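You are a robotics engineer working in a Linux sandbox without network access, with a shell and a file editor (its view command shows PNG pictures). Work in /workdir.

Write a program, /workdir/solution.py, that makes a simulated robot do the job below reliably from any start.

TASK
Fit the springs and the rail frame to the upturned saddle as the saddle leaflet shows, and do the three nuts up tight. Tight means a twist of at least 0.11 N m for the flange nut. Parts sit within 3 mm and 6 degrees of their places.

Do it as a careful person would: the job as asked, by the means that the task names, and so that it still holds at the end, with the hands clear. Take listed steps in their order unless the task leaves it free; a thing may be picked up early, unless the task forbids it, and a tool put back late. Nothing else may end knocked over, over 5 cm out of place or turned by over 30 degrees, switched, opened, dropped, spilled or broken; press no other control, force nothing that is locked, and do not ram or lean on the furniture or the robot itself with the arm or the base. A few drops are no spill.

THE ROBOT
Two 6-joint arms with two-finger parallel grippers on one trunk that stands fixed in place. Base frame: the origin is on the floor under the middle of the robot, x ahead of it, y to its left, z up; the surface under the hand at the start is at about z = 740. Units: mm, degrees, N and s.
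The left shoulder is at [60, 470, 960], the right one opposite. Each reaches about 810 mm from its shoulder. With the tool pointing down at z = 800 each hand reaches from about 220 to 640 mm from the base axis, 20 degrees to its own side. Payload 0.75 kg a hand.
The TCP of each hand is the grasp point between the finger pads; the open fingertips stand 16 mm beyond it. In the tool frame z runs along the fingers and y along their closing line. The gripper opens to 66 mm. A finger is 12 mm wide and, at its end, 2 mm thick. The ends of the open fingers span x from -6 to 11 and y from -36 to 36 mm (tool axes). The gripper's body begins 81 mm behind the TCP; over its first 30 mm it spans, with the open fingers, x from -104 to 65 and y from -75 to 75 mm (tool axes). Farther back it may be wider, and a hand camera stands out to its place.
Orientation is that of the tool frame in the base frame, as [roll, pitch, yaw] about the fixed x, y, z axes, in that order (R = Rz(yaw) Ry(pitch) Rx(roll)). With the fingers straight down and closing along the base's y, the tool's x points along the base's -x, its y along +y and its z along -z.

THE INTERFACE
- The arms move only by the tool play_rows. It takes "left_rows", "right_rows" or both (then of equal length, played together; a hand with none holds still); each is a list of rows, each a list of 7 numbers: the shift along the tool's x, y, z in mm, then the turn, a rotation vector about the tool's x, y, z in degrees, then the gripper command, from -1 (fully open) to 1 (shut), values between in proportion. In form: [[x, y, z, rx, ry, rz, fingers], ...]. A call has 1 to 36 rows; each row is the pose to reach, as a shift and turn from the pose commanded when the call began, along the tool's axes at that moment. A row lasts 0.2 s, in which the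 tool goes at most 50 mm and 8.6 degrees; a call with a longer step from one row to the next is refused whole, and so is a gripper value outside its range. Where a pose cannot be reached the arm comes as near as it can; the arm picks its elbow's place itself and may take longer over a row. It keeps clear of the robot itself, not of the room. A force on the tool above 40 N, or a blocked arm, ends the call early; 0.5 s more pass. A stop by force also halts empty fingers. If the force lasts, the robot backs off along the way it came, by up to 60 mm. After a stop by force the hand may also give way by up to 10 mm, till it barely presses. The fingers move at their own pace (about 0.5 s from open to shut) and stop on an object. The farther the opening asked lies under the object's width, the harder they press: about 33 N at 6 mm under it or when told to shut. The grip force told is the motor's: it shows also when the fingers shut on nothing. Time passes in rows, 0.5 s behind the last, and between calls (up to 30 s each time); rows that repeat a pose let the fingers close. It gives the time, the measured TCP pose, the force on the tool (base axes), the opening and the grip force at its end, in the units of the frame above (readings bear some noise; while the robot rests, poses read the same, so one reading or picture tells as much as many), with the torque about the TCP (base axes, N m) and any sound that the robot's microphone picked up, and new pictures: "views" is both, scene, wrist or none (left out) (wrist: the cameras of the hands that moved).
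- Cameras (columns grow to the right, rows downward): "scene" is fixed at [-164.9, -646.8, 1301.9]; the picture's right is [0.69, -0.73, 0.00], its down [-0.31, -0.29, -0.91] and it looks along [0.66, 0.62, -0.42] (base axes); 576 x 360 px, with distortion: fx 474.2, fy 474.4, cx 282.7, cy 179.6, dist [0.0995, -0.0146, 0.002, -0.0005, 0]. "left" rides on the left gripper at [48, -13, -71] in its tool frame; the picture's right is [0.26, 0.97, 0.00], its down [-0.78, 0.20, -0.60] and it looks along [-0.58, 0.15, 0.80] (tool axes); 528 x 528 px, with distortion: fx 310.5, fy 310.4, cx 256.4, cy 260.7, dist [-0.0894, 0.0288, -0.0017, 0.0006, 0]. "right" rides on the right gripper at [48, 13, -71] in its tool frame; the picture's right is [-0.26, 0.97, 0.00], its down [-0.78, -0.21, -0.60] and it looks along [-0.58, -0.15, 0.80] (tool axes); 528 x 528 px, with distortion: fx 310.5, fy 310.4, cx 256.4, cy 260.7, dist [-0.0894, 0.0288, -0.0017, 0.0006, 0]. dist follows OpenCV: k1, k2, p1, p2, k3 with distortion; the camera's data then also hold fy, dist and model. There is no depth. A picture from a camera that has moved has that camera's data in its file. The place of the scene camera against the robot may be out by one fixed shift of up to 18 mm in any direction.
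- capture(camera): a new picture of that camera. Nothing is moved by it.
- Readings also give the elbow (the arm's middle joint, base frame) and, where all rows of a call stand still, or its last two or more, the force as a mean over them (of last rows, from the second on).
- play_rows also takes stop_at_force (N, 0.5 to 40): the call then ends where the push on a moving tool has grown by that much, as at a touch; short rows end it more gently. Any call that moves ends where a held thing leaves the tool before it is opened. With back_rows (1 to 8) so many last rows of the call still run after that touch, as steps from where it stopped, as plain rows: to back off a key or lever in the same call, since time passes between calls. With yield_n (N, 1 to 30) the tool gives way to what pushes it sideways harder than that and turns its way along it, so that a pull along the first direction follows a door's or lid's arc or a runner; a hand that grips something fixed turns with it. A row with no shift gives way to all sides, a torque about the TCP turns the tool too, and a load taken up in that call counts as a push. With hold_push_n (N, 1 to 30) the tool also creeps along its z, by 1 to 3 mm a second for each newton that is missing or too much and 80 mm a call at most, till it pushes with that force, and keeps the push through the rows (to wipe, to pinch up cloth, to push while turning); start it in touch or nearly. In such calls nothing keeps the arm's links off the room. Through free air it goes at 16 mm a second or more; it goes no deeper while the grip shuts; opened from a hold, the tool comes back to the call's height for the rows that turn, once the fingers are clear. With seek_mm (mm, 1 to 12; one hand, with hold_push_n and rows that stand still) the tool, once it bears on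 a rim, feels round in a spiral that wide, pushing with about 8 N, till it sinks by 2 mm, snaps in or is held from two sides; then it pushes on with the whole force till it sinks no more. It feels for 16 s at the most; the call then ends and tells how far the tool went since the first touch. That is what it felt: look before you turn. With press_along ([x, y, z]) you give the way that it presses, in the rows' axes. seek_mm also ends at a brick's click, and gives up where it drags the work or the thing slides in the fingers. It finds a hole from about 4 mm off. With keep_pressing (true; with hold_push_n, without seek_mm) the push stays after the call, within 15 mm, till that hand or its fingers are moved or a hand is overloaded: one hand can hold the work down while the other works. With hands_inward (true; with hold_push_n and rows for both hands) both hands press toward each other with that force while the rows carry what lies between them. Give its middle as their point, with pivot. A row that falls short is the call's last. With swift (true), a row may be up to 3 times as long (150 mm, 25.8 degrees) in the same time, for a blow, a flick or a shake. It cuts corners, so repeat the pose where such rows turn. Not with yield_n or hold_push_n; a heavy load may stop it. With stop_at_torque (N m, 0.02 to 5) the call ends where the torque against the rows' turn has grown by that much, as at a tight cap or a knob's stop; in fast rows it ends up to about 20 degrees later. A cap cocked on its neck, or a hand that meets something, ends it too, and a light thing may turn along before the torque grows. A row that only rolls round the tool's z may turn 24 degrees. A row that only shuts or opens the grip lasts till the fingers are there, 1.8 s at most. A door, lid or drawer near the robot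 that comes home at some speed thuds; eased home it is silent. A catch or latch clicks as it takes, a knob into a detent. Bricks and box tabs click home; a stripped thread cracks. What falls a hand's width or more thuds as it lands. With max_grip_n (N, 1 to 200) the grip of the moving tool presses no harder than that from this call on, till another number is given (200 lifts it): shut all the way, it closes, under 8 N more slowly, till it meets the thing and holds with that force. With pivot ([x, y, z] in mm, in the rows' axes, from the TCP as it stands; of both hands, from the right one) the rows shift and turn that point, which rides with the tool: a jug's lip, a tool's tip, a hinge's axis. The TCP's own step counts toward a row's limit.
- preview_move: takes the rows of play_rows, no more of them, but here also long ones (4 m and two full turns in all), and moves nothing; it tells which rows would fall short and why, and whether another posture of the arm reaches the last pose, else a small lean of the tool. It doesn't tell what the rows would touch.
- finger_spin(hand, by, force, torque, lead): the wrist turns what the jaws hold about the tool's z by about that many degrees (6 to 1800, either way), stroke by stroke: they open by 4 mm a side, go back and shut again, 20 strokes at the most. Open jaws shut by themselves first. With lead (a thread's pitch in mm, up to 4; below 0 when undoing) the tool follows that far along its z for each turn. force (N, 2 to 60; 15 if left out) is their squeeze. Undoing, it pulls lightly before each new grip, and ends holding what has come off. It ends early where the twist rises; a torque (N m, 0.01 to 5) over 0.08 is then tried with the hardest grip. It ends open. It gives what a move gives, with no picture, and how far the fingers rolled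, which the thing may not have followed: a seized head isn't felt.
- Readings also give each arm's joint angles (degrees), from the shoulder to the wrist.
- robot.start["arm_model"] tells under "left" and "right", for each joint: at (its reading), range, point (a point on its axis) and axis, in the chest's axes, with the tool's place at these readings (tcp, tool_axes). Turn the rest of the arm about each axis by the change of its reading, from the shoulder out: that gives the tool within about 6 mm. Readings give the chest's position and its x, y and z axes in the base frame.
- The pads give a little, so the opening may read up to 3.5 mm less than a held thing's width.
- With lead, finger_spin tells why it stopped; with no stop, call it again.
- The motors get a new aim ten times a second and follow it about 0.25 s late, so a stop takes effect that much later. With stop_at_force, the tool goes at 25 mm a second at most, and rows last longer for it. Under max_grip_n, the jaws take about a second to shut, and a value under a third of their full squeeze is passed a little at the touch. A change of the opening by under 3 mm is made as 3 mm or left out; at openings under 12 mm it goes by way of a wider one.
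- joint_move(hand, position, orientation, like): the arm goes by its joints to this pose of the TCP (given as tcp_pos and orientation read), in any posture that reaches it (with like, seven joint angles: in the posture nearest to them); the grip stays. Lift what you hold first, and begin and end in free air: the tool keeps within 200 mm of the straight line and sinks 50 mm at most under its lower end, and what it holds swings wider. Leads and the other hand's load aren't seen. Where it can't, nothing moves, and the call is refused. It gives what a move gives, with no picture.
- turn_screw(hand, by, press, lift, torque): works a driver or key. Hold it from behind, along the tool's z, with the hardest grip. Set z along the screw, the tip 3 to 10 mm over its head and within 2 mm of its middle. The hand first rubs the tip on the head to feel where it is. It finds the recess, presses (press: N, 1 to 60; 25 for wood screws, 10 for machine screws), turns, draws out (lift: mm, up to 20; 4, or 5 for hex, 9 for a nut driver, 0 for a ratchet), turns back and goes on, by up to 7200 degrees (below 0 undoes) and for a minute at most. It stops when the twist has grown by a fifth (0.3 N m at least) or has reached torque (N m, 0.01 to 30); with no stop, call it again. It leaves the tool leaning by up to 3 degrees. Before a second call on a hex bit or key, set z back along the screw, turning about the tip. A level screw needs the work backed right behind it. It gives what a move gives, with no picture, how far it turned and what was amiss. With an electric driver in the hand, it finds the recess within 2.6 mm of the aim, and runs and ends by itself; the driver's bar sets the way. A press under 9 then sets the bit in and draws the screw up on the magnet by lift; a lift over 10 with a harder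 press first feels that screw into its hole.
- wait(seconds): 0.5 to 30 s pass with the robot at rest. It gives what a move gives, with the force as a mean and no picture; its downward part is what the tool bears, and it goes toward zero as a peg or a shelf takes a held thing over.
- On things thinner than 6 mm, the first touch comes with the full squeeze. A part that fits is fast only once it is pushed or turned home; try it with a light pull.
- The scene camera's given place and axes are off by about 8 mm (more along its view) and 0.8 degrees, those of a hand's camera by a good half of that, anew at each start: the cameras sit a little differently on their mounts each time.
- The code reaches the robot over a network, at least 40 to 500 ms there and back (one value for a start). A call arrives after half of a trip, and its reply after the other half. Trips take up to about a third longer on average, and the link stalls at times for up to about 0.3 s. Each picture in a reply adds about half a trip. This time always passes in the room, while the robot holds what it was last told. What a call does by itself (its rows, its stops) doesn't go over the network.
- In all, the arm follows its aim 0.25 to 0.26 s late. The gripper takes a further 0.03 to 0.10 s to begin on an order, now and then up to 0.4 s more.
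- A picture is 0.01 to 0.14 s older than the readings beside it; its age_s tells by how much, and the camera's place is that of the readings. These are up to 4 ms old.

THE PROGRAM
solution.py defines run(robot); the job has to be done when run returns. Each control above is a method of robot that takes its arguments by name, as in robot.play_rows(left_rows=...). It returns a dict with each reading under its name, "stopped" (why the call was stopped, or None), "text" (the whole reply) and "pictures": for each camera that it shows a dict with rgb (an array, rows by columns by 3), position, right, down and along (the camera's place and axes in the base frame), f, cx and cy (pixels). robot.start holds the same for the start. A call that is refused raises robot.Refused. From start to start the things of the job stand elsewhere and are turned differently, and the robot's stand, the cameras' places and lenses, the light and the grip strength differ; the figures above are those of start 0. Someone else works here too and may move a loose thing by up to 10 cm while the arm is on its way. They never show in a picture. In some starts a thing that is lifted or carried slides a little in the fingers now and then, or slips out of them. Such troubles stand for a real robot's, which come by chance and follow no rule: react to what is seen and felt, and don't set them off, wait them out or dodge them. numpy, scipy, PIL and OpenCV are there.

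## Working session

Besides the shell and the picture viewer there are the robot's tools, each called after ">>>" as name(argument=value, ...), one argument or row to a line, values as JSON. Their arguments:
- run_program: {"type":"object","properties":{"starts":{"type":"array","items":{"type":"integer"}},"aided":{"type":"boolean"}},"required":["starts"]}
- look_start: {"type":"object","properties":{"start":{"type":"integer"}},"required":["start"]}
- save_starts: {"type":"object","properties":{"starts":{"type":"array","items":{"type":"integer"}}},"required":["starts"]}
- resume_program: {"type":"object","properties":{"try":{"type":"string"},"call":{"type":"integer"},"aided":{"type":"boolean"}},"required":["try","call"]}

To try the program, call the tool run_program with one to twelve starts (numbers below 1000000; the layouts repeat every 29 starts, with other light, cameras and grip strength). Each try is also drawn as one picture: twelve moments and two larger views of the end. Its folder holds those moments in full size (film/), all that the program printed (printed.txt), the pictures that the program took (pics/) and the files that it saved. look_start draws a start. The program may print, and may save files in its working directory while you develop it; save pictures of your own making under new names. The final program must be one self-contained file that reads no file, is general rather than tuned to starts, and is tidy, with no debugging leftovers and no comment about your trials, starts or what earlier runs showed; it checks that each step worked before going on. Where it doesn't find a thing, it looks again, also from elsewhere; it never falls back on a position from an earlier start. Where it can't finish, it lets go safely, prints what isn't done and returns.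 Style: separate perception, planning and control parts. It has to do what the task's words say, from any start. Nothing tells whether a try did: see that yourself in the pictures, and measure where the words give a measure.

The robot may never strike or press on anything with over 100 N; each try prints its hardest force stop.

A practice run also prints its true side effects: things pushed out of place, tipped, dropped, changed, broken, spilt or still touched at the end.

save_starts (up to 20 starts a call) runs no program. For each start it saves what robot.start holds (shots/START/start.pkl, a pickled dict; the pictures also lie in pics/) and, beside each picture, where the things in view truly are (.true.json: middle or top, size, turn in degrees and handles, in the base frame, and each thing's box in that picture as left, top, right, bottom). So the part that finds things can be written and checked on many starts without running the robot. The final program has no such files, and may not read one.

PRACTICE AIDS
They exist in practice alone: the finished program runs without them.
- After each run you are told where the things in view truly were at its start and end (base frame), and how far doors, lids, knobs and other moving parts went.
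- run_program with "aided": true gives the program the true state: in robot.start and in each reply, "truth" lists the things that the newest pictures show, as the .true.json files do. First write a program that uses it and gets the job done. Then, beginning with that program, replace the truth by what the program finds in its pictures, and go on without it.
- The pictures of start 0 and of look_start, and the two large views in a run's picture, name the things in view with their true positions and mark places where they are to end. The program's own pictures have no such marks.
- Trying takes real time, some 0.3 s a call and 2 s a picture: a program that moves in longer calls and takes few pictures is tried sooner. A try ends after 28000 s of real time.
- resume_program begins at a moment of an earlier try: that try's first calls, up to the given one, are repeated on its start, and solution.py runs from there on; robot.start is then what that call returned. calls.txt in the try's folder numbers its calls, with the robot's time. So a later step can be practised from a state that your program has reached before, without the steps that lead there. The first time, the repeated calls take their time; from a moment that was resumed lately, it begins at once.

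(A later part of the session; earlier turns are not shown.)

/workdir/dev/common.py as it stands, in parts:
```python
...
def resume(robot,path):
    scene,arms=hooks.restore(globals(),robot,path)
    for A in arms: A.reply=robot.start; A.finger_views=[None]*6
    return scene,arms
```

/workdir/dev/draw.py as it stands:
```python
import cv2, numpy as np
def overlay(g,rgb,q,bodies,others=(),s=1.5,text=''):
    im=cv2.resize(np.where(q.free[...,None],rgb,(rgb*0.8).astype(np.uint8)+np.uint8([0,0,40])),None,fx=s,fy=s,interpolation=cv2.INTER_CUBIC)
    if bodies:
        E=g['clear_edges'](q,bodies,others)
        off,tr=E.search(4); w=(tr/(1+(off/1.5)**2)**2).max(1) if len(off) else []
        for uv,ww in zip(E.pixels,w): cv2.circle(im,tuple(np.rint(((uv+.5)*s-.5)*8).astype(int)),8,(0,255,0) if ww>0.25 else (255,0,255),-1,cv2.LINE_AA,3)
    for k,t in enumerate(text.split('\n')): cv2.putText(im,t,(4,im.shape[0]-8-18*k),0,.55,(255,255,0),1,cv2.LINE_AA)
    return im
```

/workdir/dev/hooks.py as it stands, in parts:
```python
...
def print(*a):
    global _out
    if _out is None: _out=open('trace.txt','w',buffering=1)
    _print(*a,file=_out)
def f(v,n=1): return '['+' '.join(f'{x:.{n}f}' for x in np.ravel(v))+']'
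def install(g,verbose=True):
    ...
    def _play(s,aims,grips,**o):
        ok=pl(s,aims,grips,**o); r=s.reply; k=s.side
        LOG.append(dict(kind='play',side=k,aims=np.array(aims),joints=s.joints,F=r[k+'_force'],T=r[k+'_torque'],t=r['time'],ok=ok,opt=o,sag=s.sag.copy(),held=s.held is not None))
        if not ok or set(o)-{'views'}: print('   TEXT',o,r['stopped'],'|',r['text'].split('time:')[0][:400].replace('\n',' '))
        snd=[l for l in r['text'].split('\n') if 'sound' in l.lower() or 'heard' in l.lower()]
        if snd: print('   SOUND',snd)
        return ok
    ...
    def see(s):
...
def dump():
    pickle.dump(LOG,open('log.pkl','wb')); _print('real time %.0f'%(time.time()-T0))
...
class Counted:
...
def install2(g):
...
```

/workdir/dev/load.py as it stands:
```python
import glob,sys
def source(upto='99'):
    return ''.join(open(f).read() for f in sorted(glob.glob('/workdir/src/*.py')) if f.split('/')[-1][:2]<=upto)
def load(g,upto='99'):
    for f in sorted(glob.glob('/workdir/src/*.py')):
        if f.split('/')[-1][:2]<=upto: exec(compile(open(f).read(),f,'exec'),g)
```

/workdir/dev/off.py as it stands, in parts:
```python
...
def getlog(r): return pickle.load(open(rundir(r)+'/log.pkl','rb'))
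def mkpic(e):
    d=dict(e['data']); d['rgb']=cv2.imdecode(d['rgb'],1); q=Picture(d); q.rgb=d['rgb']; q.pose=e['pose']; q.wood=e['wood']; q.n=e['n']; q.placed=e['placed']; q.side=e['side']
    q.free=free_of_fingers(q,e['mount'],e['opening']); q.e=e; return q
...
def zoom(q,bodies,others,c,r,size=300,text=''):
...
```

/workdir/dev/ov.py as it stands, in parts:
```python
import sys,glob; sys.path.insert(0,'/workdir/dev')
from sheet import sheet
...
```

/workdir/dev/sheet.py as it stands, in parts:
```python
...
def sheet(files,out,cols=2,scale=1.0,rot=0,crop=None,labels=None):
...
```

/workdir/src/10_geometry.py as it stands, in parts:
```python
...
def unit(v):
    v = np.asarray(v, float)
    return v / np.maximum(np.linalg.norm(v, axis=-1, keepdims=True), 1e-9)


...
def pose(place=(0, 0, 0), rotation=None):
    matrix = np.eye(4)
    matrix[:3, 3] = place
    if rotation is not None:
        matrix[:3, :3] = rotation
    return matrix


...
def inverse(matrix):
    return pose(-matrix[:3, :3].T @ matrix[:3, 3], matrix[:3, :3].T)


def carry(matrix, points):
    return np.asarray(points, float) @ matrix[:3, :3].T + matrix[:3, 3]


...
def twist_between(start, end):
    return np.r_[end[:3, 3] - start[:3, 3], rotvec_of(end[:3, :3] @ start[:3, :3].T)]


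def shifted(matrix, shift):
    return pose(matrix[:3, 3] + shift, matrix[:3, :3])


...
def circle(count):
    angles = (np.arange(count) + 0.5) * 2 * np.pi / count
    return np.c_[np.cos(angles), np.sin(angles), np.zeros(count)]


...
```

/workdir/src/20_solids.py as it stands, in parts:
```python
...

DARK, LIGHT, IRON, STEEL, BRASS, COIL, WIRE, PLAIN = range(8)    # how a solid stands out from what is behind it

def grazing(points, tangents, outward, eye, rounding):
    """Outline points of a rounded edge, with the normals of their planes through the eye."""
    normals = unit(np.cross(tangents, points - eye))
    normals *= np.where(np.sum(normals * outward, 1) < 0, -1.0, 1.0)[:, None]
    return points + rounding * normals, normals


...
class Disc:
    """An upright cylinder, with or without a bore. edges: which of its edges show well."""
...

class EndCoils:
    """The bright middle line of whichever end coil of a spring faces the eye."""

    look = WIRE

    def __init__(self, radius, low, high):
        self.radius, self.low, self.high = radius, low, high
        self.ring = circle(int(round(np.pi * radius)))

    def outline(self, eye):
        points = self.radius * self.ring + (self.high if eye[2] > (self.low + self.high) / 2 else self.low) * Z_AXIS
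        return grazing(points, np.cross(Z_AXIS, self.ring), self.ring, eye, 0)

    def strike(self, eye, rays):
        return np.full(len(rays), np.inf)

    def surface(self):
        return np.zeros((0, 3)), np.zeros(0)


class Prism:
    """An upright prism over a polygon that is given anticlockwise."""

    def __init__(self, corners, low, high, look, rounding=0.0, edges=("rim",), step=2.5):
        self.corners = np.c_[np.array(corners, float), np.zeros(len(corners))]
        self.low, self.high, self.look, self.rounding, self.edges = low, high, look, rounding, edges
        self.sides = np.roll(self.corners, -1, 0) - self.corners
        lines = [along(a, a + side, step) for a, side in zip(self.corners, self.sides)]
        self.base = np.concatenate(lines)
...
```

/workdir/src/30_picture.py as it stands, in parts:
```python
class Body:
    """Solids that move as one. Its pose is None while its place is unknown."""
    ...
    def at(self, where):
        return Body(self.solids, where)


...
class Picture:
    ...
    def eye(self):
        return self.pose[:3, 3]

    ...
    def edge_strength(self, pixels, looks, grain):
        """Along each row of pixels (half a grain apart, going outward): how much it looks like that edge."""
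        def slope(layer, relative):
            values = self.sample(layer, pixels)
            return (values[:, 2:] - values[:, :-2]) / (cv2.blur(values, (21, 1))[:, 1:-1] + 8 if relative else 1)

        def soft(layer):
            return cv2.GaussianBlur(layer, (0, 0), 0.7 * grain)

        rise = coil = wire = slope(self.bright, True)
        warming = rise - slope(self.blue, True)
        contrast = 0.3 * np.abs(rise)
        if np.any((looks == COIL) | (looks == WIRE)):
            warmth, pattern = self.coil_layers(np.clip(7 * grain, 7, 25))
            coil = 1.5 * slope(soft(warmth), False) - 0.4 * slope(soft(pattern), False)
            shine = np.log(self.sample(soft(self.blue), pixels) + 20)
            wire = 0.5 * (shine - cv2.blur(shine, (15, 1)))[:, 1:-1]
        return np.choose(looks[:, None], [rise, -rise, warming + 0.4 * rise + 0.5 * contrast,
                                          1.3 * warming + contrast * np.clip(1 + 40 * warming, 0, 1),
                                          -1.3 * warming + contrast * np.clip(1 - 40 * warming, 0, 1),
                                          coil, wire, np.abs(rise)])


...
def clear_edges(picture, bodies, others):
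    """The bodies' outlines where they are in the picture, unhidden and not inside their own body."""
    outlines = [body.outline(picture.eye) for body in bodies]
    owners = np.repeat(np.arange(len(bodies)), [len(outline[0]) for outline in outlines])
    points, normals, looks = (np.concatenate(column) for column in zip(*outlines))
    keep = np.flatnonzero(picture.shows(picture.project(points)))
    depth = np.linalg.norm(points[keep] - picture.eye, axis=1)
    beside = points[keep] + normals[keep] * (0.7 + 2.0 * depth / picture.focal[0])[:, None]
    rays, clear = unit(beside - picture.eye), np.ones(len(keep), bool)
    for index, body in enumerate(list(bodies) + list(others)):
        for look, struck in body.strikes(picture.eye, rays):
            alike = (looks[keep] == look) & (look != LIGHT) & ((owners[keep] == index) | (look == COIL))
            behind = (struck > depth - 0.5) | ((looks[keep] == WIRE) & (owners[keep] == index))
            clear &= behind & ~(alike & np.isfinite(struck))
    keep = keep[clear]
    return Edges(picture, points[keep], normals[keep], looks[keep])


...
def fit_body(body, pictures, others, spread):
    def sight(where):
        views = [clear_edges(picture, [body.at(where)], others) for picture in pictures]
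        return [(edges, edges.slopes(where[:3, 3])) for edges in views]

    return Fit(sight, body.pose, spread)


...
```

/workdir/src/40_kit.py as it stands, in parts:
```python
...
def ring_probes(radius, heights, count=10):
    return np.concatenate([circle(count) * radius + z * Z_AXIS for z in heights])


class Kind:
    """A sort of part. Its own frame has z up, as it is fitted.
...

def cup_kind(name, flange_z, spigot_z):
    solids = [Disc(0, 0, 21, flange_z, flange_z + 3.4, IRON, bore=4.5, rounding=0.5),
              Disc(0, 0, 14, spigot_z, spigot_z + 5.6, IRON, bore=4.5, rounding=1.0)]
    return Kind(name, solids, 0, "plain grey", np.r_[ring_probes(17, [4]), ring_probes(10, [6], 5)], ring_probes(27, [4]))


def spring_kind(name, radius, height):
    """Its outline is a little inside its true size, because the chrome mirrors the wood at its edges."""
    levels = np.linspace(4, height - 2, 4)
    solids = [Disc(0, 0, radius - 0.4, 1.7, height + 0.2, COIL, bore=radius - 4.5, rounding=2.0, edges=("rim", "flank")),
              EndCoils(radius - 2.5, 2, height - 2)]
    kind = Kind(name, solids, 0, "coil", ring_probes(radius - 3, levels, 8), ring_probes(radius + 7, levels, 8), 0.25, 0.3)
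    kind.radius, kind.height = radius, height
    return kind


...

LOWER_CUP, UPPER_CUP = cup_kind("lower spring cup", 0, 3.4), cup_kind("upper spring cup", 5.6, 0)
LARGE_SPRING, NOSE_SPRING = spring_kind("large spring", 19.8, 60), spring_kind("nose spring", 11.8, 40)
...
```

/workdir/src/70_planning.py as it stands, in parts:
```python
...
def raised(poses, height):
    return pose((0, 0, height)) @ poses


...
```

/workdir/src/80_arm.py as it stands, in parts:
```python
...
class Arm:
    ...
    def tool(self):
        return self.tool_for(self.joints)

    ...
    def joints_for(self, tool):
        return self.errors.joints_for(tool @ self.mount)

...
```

View /workdir/tmp/a.png

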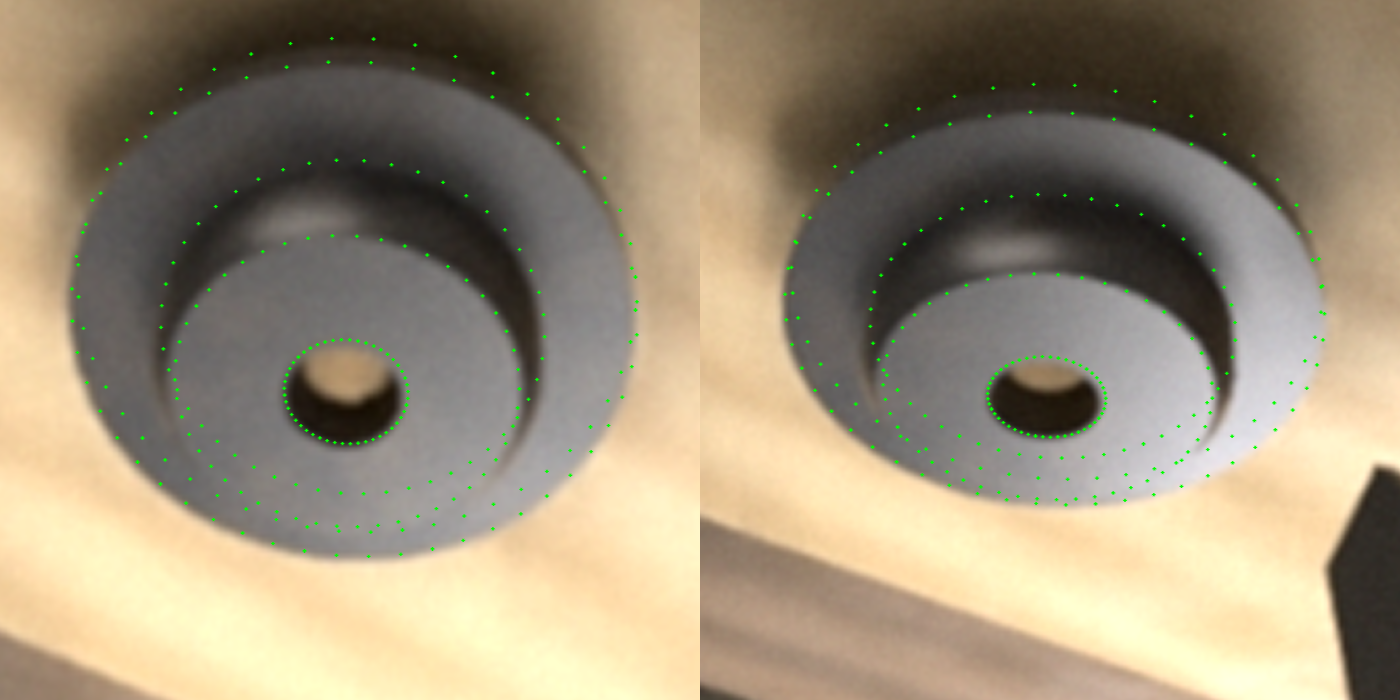

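```bash
cd /workdir && cat runs/009_start0/trace.txt | cut -c1-600
```

```text
start t 84.3 cup [34.6 80.3 115.2] aim-q [0.00 -1.60 -0.40 0.15 -0.03 -0.10] F [3.8, -5.2, -0.8]
   TEXT {'hold_push_n': 5, 'seek_mm': 4, 'press_along': [0.3468067941891742, 0.06159234233735012, 0.9359120850109944], 'views': 'wrist'} stopped in row 3 (left hand): it sank and bears again, or is held from two sides; the commanded pose is now the measured one | 
time: 92.5
left_tcp_pos: [513.3, 87.7, 856.5]
left_orientation: [-177.0, 20.1, -164.2]
left_force: [-0.3, -1.2, 1.8]
left_mean force: [2.64, -3.1, 6.11]
left_torque: [-0.11, -0.1, -0.06]
left_opening: 39.8
left_grasp_force: 32.8
left_joint angles: [45.5, 46.6, 0.0, 58.7, -17.9, 63.2, 67.2]
left_elbow: [242.2, 286.0, 1123.0]
right_tcp_pos: [299.1, -381.9, 1004.3]
right_orientation: [179.8, -0.1, -179.6]
right_force: [-0.2, 0.1, 0.0]
right_mean force: [-0.24, -0.04, -0.02]
right_torque: [-0.02, 0.02, 0.02]
right_opening: 66.1
right_grasp_force: 0.0
right_joint angles: [20.0, -18.6, 0.0, 120.0, 0.2, 78.6, 19.6]
right_elbow: [23.0, -483.1, 1263.0]
left joints allow a turn about the tool's z of: [240.0, -100.0]
the left tool went since the first touch: [0.6, 2.2, -20.0]
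chest position: [-0.3, -0.2, 960.0]
chest axes: [[1.0, 0.0, 0.0002], [0.0, 1.0, -0.0001], [-0.0002, 0.0001, 1.0]]
stopped in row 3 (left hand): it sank and bears again, or is held from two sides; the commanded pose is now the measured one
seek t 92.5 cup [38.0 79.9 91.1] aim-q [0.00 0.00 0.00 0.00 0.00 0.00] F [-0.3, -1.2, 1.8]
  see#0 left share 0.76 n 272 d [-0.4 0.3 -0.1 0.0 0.0 0.0] |u| 1.0 sd [0.23 0.14 0.22] wood 0.29
seen t 92.5 cup [37.6 80.1 90.9] aim-q [0.00 0.00 0.00 0.00 0.00 0.00] F [-0.3, -1.2, 1.8]
still t 94.3 cup [37.6 80.1 91.0] aim-q [0.00 0.01 0.01 0.00 -0.01 -0.00] F [2.2, -1.9, 1.2]
still t 95.9 cup [37.5 80.2 91.1] aim-q [0.00 0.04 -0.06 -0.00 0.02 0.01] F [0.9, -2.2, 2.1]
  see#1 left share 0.77 n 272 d [-0.0 -0.1 -0.1 -0.0 -0.0 -0.0] |u| 0.6 sd [0.21 0.13 0.21] wood 0.28
seen t 96.7 cup [37.5 80.1 91.0] aim-q [0.00 0.04 -0.06 -0.00 0.02 0.01] F [2.0, -2.1, 0.2]
```

```bash
cd /workdir && python3 - <<'E'
def sub(fn,a,b,n=1):
    s=open(fn).read(); assert a in s,(fn,a); open(fn,'w').write(s.replace(a,b,n))
sub('src/20_solids.py','DARK, LIGHT, IRON, STEEL, BRASS, COIL, WIRE, PLAIN = range(8)    # how a solid stands out from what is behind it',
'''DARK, LIGHT, IRON, STEEL, BRASS, COIL = range(6)    # how a solid stands out from what is behind it
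WIRE, HOLE, CREASE = range(6, 9)                    # marks on a body: a bright line, a dark spot, any edge''')
s=open('src/20_solids.py').read()
i=s.index('class EndCoils:'); j=s.index('class Prism:')
s=s[:i]+'''class Ring:
    """A round mark on whichever of a body's level faces is turned to the eye. side: 1 its near part, -1 its far part."""

    def __init__(self, x, y, radius, low, high, look, side=0, step=2.0):
        self.centre, self.radius, self.low, self.high = np.array([x, y, 0.0]), radius, low, high
        self.look, self.side = look, side
        self.ring = circle(max(12, int(round(2 * np.pi * radius / step))))

    def outline(self, eye):
        points = self.centre + self.radius * self.ring + (self.high if eye[2] > self.low else self.low) * Z_AXIS
        keep = self.side * np.sum(unit(eye - points) * self.ring, 1) >= 0.05 * abs(self.side)
        return grazing(points[keep], np.cross(Z_AXIS, self.ring[keep]), self.ring[keep], eye, 0)

    def strike(self, eye, rays):
        return np.full(len(rays), np.inf)

    def surface(self):
        return np.zeros((0, 3)), np.zeros(0)


'''+s[j:]
open('src/20_solids.py','w').write(s)
sub('src/30_picture.py','coil, wire, np.abs(rise)])','coil, wire, rise, np.abs(rise)])')
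sub('src/30_picture.py','((looks[keep] == WIRE) & (owners[keep] == index))','((looks[keep] >= WIRE) & (owners[keep] == index))')
sub('src/40_kit.py','EndCoils(radius - 2.5, 2, height - 2)]','Ring(0, 0, radius - 2.5, 2, height - 2, WIRE)]')
s=open('src/40_kit.py').read()
i=s.index('def cup_kind('); j=s.index('def spring_kind(')
s=s[:i]+'''def cup_kind(name, spigot_up):
    flange, spigot = (0, 3) if spigot_up else (6, 0)
    solids = [Disc(0, 0, 21, flange, flange + 3, IRON, bore=4.5, edges=("top",)),
              Disc(0, 0, 12.8, spigot, spigot + 6, IRON, bore=4.5),
              Ring(0, 0, 21, flange, flange + 3, CREASE, side=1), Ring(0, 0, 4.5, 0, 9, HOLE, side=-1, step=1.0)]
    solids += [Ring(0, 0, 12.7, 0, 9, CREASE, side=1)] if spigot_up else []
    return Kind(name, solids, 0, "plain grey", np.r_[ring_probes(17, [4]), ring_probes(10, [6], 5)], ring_probes(27, [4]))


'''+s[j:]
s=s.replace('cup_kind("lower spring cup", 0, 3.4), cup_kind("upper spring cup", 5.6, 0)','cup_kind("lower spring cup", True), cup_kind("upper spring cup", False)')
open('src/40_kit.py','w').write(s)
E
cat > dev/t_refit.py <<'E'
from off import *
r=sys.argv[1]; ns=[int(a) for a in sys.argv[2:]]; L=getlog(r); Q={e['n']:e for e in L if e['kind']=='see'}; ims=[]
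for e in L:
    if e['kind']=='fit' and e['n'] in ns and e['name']:
        q=mkpic(Q[e['n']]); k=globals()[e['name'][0]]; b=Body(k.solids,e['pose']); c=carry(b.pose,(0,0,k.height/2))
        ft=fit_body(b,[q],[],np.diag([3,3,3,3,3,3 if k.period else 0])); b=b.at(ft.pose)
        T=q.pose@inverse(q.e['mount'])
        print(e['n'],f'{ft.share:.2f}',ft.count,'d',f(twist_between(e['pose'],ft.pose)),'at',f(ft.pose[:3,3]),'tilt',f(ft.pose[:2,2]*57.3),'in tool',f(carry(inverse(T),ft.pose[:3,3])),'sd',f(np.sqrt(np.diag(ft.covariance)),2))
        ims.append(zoom(q,[b],[],c,max(k.radius,k.height/2)*1.35,500,f"{ft.share:.2f}"))
sheet(ims,'/workdir/tmp/a.png',cols=3)
E
python3 dev/t_refit.py 008 10 11 12 14 16 19
```

```text
10 0.87 95 d [-0.1 -0.1 0.3 1.4 -1.6 -0.0] at [-95.4 190.0 7.9] tilt [0.4 0.4] in tool [21.6 -1.0 60.6] sd [0.35 0.18 0.50 0.58 0.57 0.00]
11 0.82 108 d [0.4 0.1 0.4 0.7 -0.4 -0.0] at [-94.9 190.1 8.4] tilt [0.3 0.2] in tool [10.0 1.5 26.7] sd [0.29 0.15 0.30 0.39 0.39 0.00]
12 0.66 90 d [0.2 0.0 0.1 0.0 0.6 -0.0] at [-93.6 188.2 39.1] tilt [0.4 0.7] in tool [4.9 0.1 14.4] sd [0.52 0.28 0.46 0.49 0.56 0.00]
14 0.67 90 d [-0.5 -0.2 0.5 -0.2 0.0 -0.0] at [36.1 79.5 117.1] tilt [-0.4 0.8] in tool [4.9 0.1 14.5] sd [0.46 0.23 0.40 0.45 0.59 0.00]
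16 0.59 88 d [-1.8 -0.8 1.0 1.3 -1.9 0.0] at [32.8 78.5 116.6] tilt [-1.9 -0.7] in tool [6.0 -0.2 13.7] sd [0.45 0.22 0.44 0.54 0.61 0.00]
19 0.73 90 d [-0.7 -0.2 0.6 -0.1 0.1 -0.0] at [34.2 79.5 111.5] tilt [-0.2 0.5] in tool [4.9 0.1 14.5] sd [0.42 0.22 0.38 0.43 0.53 0.00]
```

View /workdir/tmp/a.png

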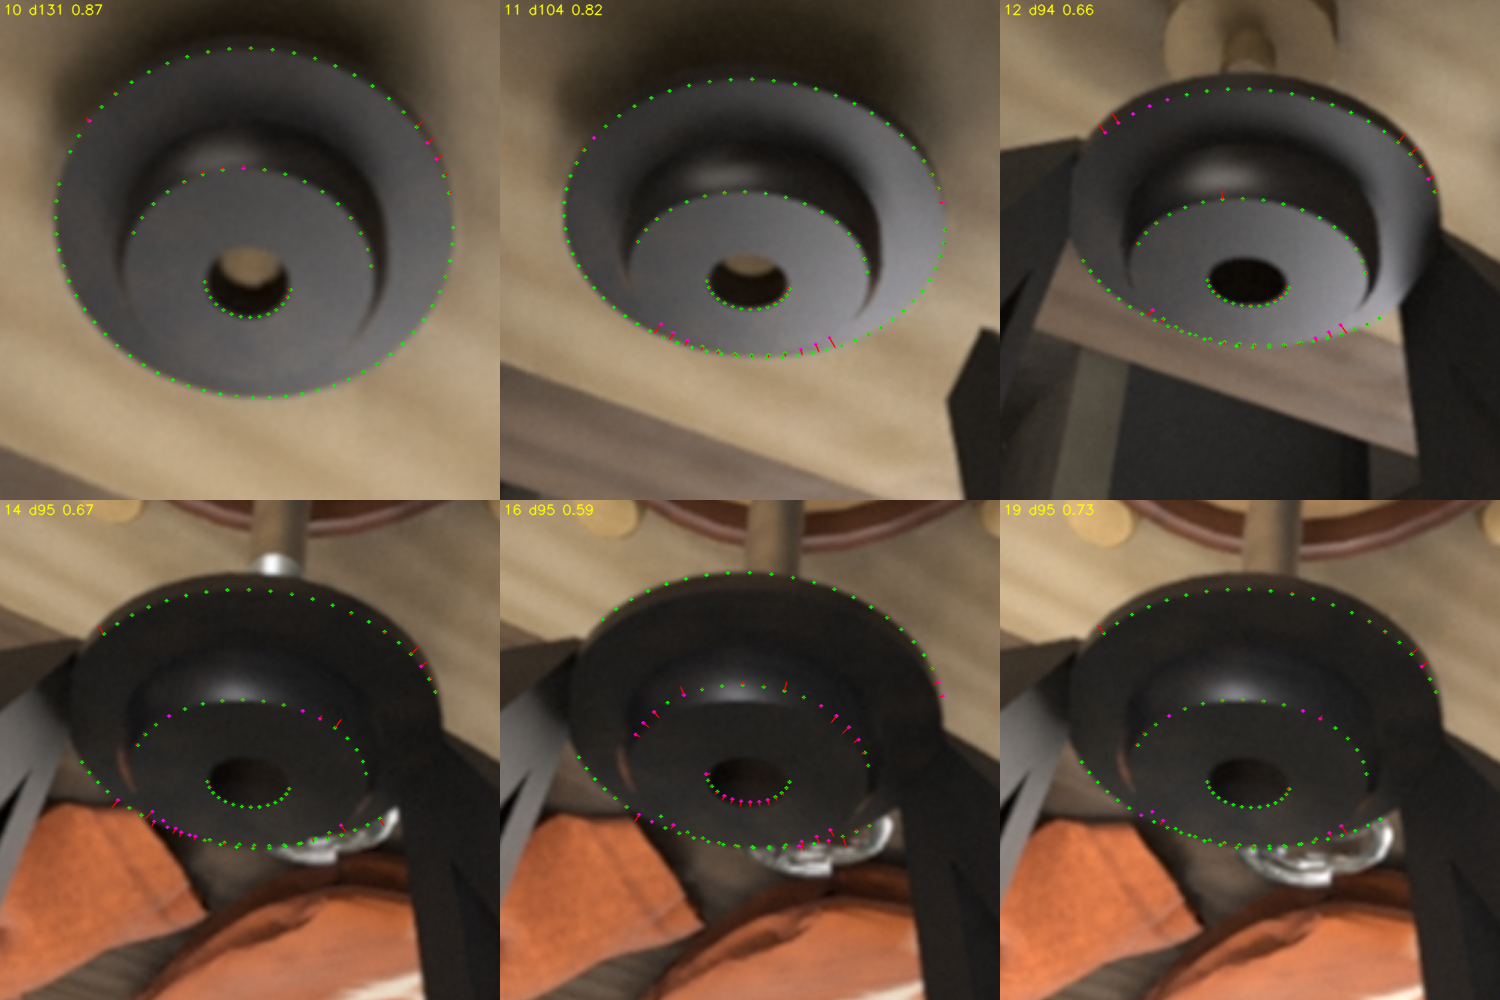

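```bash
cd /workdir && python3 - <<'E'
def sub(fn,a,b,n=1):
    s=open(fn).read(); assert a in s,(fn,a); open(fn,'w').write(s.replace(a,b,n))
sub('src/40_kit.py','''flange + 3, IRON, bore=4.5, edges=("top",)),''','''flange + 3, IRON, bore=4.5),''')
E
cat > solution.py <<'E'
import sys; sys.path.insert(0,'/workdir/dev')
import load; load.load(globals(),'89')
import hooks; from hooks import f, print
hooks.install(globals()); hooks.install2(globals()); exec(open('/workdir/dev/common.py').read())
def run(robot):
    try: main(hooks.Counted(robot))
    finally: hooks.dump()
def main(robot):
    scene,arms=resume(robot,'/workdir/runs/008_start0/ck_gate0.pkl'); A=arms[0]
    A.hold[:3,3]=(4.9,0.1,14.5)
    def rep(tag): 
        tr={t['name']+str(k):t['centre'] for k,t in enumerate(A.reply.get('truth',{}).get('things',[]) if isinstance(A.reply.get('truth'),dict) else A.reply.get('truth') or []) if 'saddle' in t['name'] or t['centre'][2]>775 and 'cup' in t['name']}
        print(tag,'t',A.reply['time'],'cup',f((A.tool@A.hold)[:3,3]),'aim-q',f(A.aim-A.joints,2),'F',A.reply['left_force'],tr)
    rep('start')
    R=A.linkage.tool(A.aim); d=A.linkage.tool(A.joints_for(raised(A.tool,-40)))[:3,3]-A.linkage.tool(A.joints)[:3,3]
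    A._play([A.aim]*3,A.grip,hold_push_n=3,seek_mm=3,press_along=(R[:3,:3].T@unit(d)).tolist(),views='wrist'); print([l for l in A.reply['text'].split('\n') if 'touch' in l]); A.see(); rep('seen')
    T0=A.tool
    for sh in [(0,0),(3,0),(6,0),(0,0),(-3,0),(-6,0),(0,0),(0,3),(0,6),(0,0),(0,-3),(0,-6),(0,0)]:
        A.go(shifted(T0,np.r_[sh,0]),learn=False,look=True); rep(str(sh))
    for z in (70,50,28):
        T=pose((35.5,79.8,z),(T0@A.hold)[:3,:3])@inverse(A.hold)
        A.go(T,step=8,learn=False,look=True); rep(str(z))
E
```

```text
(no output)
```

>>> resume_program(
  try="008_start0",
  call=28,
  aided=true,
)

```text
start 0: the program crashed; ended at 126 s after 16 calls; force stops 0; side effects: sd top is still touched; picture: runs/010_start0/film.png
truly, at the start (base frame, mm): spring cup middle [385.0, 200.0, 761.0], turned -90.0 degrees; spring cup middle [385.0, 340.0, 757.0], turned -90.0 degrees; large coil spring middle [301.0, 238.0, 770.0], turned 24.0 degrees; spring cup middle [460.0, 200.0, 761.0], turned -90.0 degrees; spring cup middle [460.0, 340.0, 757.0], turned -90.0 degrees; large coil spring middle [596.0, 147.0, 779.0], turned -131.0 degrees; small nose spring middle [609.0, -37.0, 769.0], turned -138.0 degrees; rail frame middle [400.0, -257.0, 764.0], turned 131.0 degrees; cross brace middle [550.0, 295.0, 760.0], turned -90.0 degrees; flange nut middle [555.0, -167.0, 762.0], turned -90.0 degrees; flange nut middle [555.0, -229.0, 762.0], turned -90.0 degrees; flange nut middle [555.0, -291.0, 762.0], turned -90.0 degrees; saddle top middle [455.0, 15.0, 805.0], turned -90.0 degrees; saddle board middle [480.0, 10.0, 764.0], turned -90.0 degrees
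truly, at the end (base frame, mm): spring cup middle [589.0, 58.0, 753.0], turned 78.0 degrees; spring cup middle [385.0, 340.0, 757.0], turned -90.0 degrees; large coil spring middle [301.0, 238.0, 770.0], turned 24.0 degrees; spring cup middle [460.0, 200.0, 761.0], turned -90.0 degrees; spring cup middle [460.0, 340.0, 757.0], turned -90.0 degrees; large coil spring middle [596.0, 147.0, 779.0], turned -131.0 degrees; small nose spring middle [609.0, -37.0, 769.0], turned -138.0 degrees; rail frame middle [400.0, -257.0, 764.0], turned 131.0 degrees; cross brace middle [550.0, 295.0, 760.0], turned -90.0 degrees; flange nut middle [555.0, -167.0, 762.0], turned -90.0 degrees; flange nut middle [555.0, -229.0, 762.0], turned -90.0 degrees; flange nut middle [555.0, -291.0, 762.0], turned -90.0 degrees; saddle top middle [457.0, 13.0, 805.0], turned -91.0 degrees; saddle board middle [480.0, 10.0, 764.0], turned -90.0 degrees; orange t-shirt middle [787.0, 65.0, 766.0], its own corners (two of the hem, then the upper outer ends) [[764.0, 120.0, 746.0], [811.0, 95.0, 742.0], [753.0, 56.0, 741.0], [933.0, 67.0, 747.0]], the middle of its top edge [825.0, 26.0, 742.0], 20% lying open; folded orange t-shirt middle [775.0, 292.0, 771.0], turned -89.0 degrees
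real time 136
Traceback (most recent call last):
  File "solution.py", line 6, in run
    try: main(hooks.Counted(robot))
         ~~~~^^^^^^^^^^^^^^^^^^^^^^
  File "solution.py", line 22, in main
    A.go(T,step=8,learn=False,look=True); rep(str(z))
    ~~~~^^^^^^^^^^^^^^^^^^^^^^^^^^^^^^^^
  File "/workdir/src/80_arm.py", line 104, in go
    raise Setback(f"the {self.side} arm was stopped on its way")
<run_path>.Setback: the left arm was stopped on its way
```

```bash
cd /workdir && grep -v "^  see\|^  l t" runs/010_start0/trace.txt | cut -c1-330
```

```text
start t 84.3 cup [33.9 80.0 115.8] aim-q [0.00 -1.60 -0.40 0.15 -0.03 -0.10] F [3.8, -5.2, -0.8] {'spring cup0': [513.0, 89.0, 870.0], 'saddle top12': [455.0, 15.0, 805.0], 'saddle board13': [480.0, 10.0, 764.0]}
   TEXT {'hold_push_n': 3, 'seek_mm': 3, 'press_along': [0.3468067941891742, 0.06159234233735012, 0.9359120850109944], 'views': 'wrist'} stopped in row 3 (left hand): it sank and bears again, or is held from two sides; the commanded pose is now the measured one | 
['the left tool went since the first touch: [-1.3, 4.1, -20.0]']
seen t 98.7 cup [34.6 80.8 93.1] aim-q [0.00 0.00 0.00 0.00 0.00 0.00] F [-0.2, -0.7, 1.5] {'spring cup0': [513.0, 92.0, 846.0], 'saddle top12': [454.0, 16.0, 805.0], 'saddle board13': [480.0, 10.0, 764.0]}
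(0, 0) t 100.2 cup [35.1 80.3 97.7] aim-q [0.01 -1.13 -0.32 0.05 0.03 -0.00] F [8.4, -8.3, -3.9] {'spring cup0': [514.0, 91.0, 850.0], 'saddle top12': [455.0, 16.0, 805.0], 'saddle board13': [480.0, 10.0, 764.0]}
(3, 0) t 101.8 cup [38.0 79.4 102.9] aim-q [0.07 -0.61 -0.29 0.03 -0.09 -0.07] F [4.2, -5.9, -2.0] {'spring cup0': [517.0, 90.0, 856.0], 'saddle top12': [456.0, 15.0, 805.0], 'saddle board13': [480.0, 10.0, 764.0]}
(6, 0) t 103.5 cup [40.5 77.7 107.9] aim-q [0.24 -0.29 -0.07 0.04 -0.55 0.04] F [0.9, -2.4, 0.8] {'spring cup0': [520.0, 89.0, 861.0], 'saddle top12': [458.0, 15.0, 806.0], 'saddle board13': [480.0, 10.0, 764.0]}
(0, 0) t 105.3 cup [36.8 80.0 97.2] aim-q [-0.06 -1.34 0.08 -0.14 0.21 0.08] F [9.2, -8.6, -5.2] {'spring cup0': [517.0, 91.0, 851.0], 'saddle top12': [457.0, 16.0, 805.0], 'saddle board13': [480.0, 10.0, 764.0]}
(-3, 0) t 106.8 cup [35.9 79.6 105.6] aim-q [-0.16 -0.47 -0.36 -0.30 0.51 0.19] F [3.6, -2.4, -2.4] {'spring cup0': [516.0, 91.0, 859.0], 'saddle top12': [457.0, 16.0, 805.0], 'saddle board13': [480.0, 10.0, 764.0]}
(-6, 0) t 108.6 cup [34.8 79.9 104.2] aim-q [-0.27 -0.83 -0.06 -0.37 0.53 0.31] F [10.1, -9.3, -3.1] {'spring cup0': [515.0, 92.0, 857.0], 'saddle top12': [455.0, 16.0, 805.0], 'saddle board13': [480.0, 10.0, 764.0]}
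(0, 0) t 110.3 cup [36.4 79.1 108.5] aim-q [0.09 -0.16 -0.11 -0.16 -0.24 0.17] F [3.2, -4.9, 0.5] {'spring cup0': [517.0, 91.0, 862.0], 'saddle top12': [456.0, 16.0, 805.0], 'saddle board13': [480.0, 10.0, 764.0]}
(0, 3) t 112.0 cup [35.6 79.9 103.4] aim-q [0.26 -0.69 -0.22 -0.14 0.28 0.07] F [1.6, -1.8, -5.2] {'spring cup0': [516.0, 91.0, 857.0], 'saddle top12': [456.0, 16.0, 805.0], 'saddle board13': [480.0, 10.0, 764.0]}
(0, 6) t 113.8 cup [35.5 79.9 101.3] aim-q [0.46 -1.01 -0.03 -0.16 0.72 -0.07] F [14.8, -15.1, -4.0] {'spring cup0': [516.0, 92.0, 855.0], 'saddle top12': [456.0, 16.0, 805.0], 'saddle board13': [480.0, 10.0, 764.0]}
(0, 0) t 115.3 cup [37.0 79.0 109.7] aim-q [-0.01 0.04 -0.29 -0.09 0.05 0.07] F [4.9, -5.9, 1.3] {'spring cup0': [518.0, 90.0, 864.0], 'saddle top12': [456.0, 16.0, 805.0], 'saddle board13': [480.0, 10.0, 764.0]}
(0, -3) t 117.0 cup [38.2 76.0 111.9] aim-q [-0.01 0.12 -0.14 -0.22 0.01 0.14] F [-0.8, 0.1, 0.1] {'spring cup0': [519.0, 87.0, 866.0], 'saddle top12': [456.0, 16.0, 805.0], 'saddle board13': [480.0, 10.0, 764.0]}
(0, -6) t 118.8 cup [38.4 72.3 112.0] aim-q [-0.01 -0.10 0.26 -0.08 -0.26 -0.19] F [2.1, -2.2, 1.8] {'spring cup0': [519.0, 84.0, 866.0], 'saddle top12': [456.0, 16.0, 805.0], 'saddle board13': [480.0, 10.0, 764.0]}
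(0, 0) t 120.5 cup [37.5 73.5 112.1] aim-q [0.41 -0.07 0.14 -0.41 0.44 0.05] F [10.4, -11.7, 2.5] {'spring cup0': [518.0, 85.0, 866.0], 'saddle top12': [456.0, 16.0, 805.0], 'saddle board13': [480.0, 10.0, 764.0]}
70 t 123.4 cup [40.8 71.9 110.8] aim-q [0.41 1.88 0.48 -0.52 -0.54 -0.31] F [-14.3, 12.0, 15.6] {'spring cup0': [521.0, 83.0, 866.0], 'saddle top12': [456.0, 16.0, 805.0], 'saddle board13': [480.0, 10.0, 764.0]}
   TEXT {'views': 'wrist'} stopped in row 9 (left hand): the held thing left the tool; the commanded pose is now the measured one | 
```

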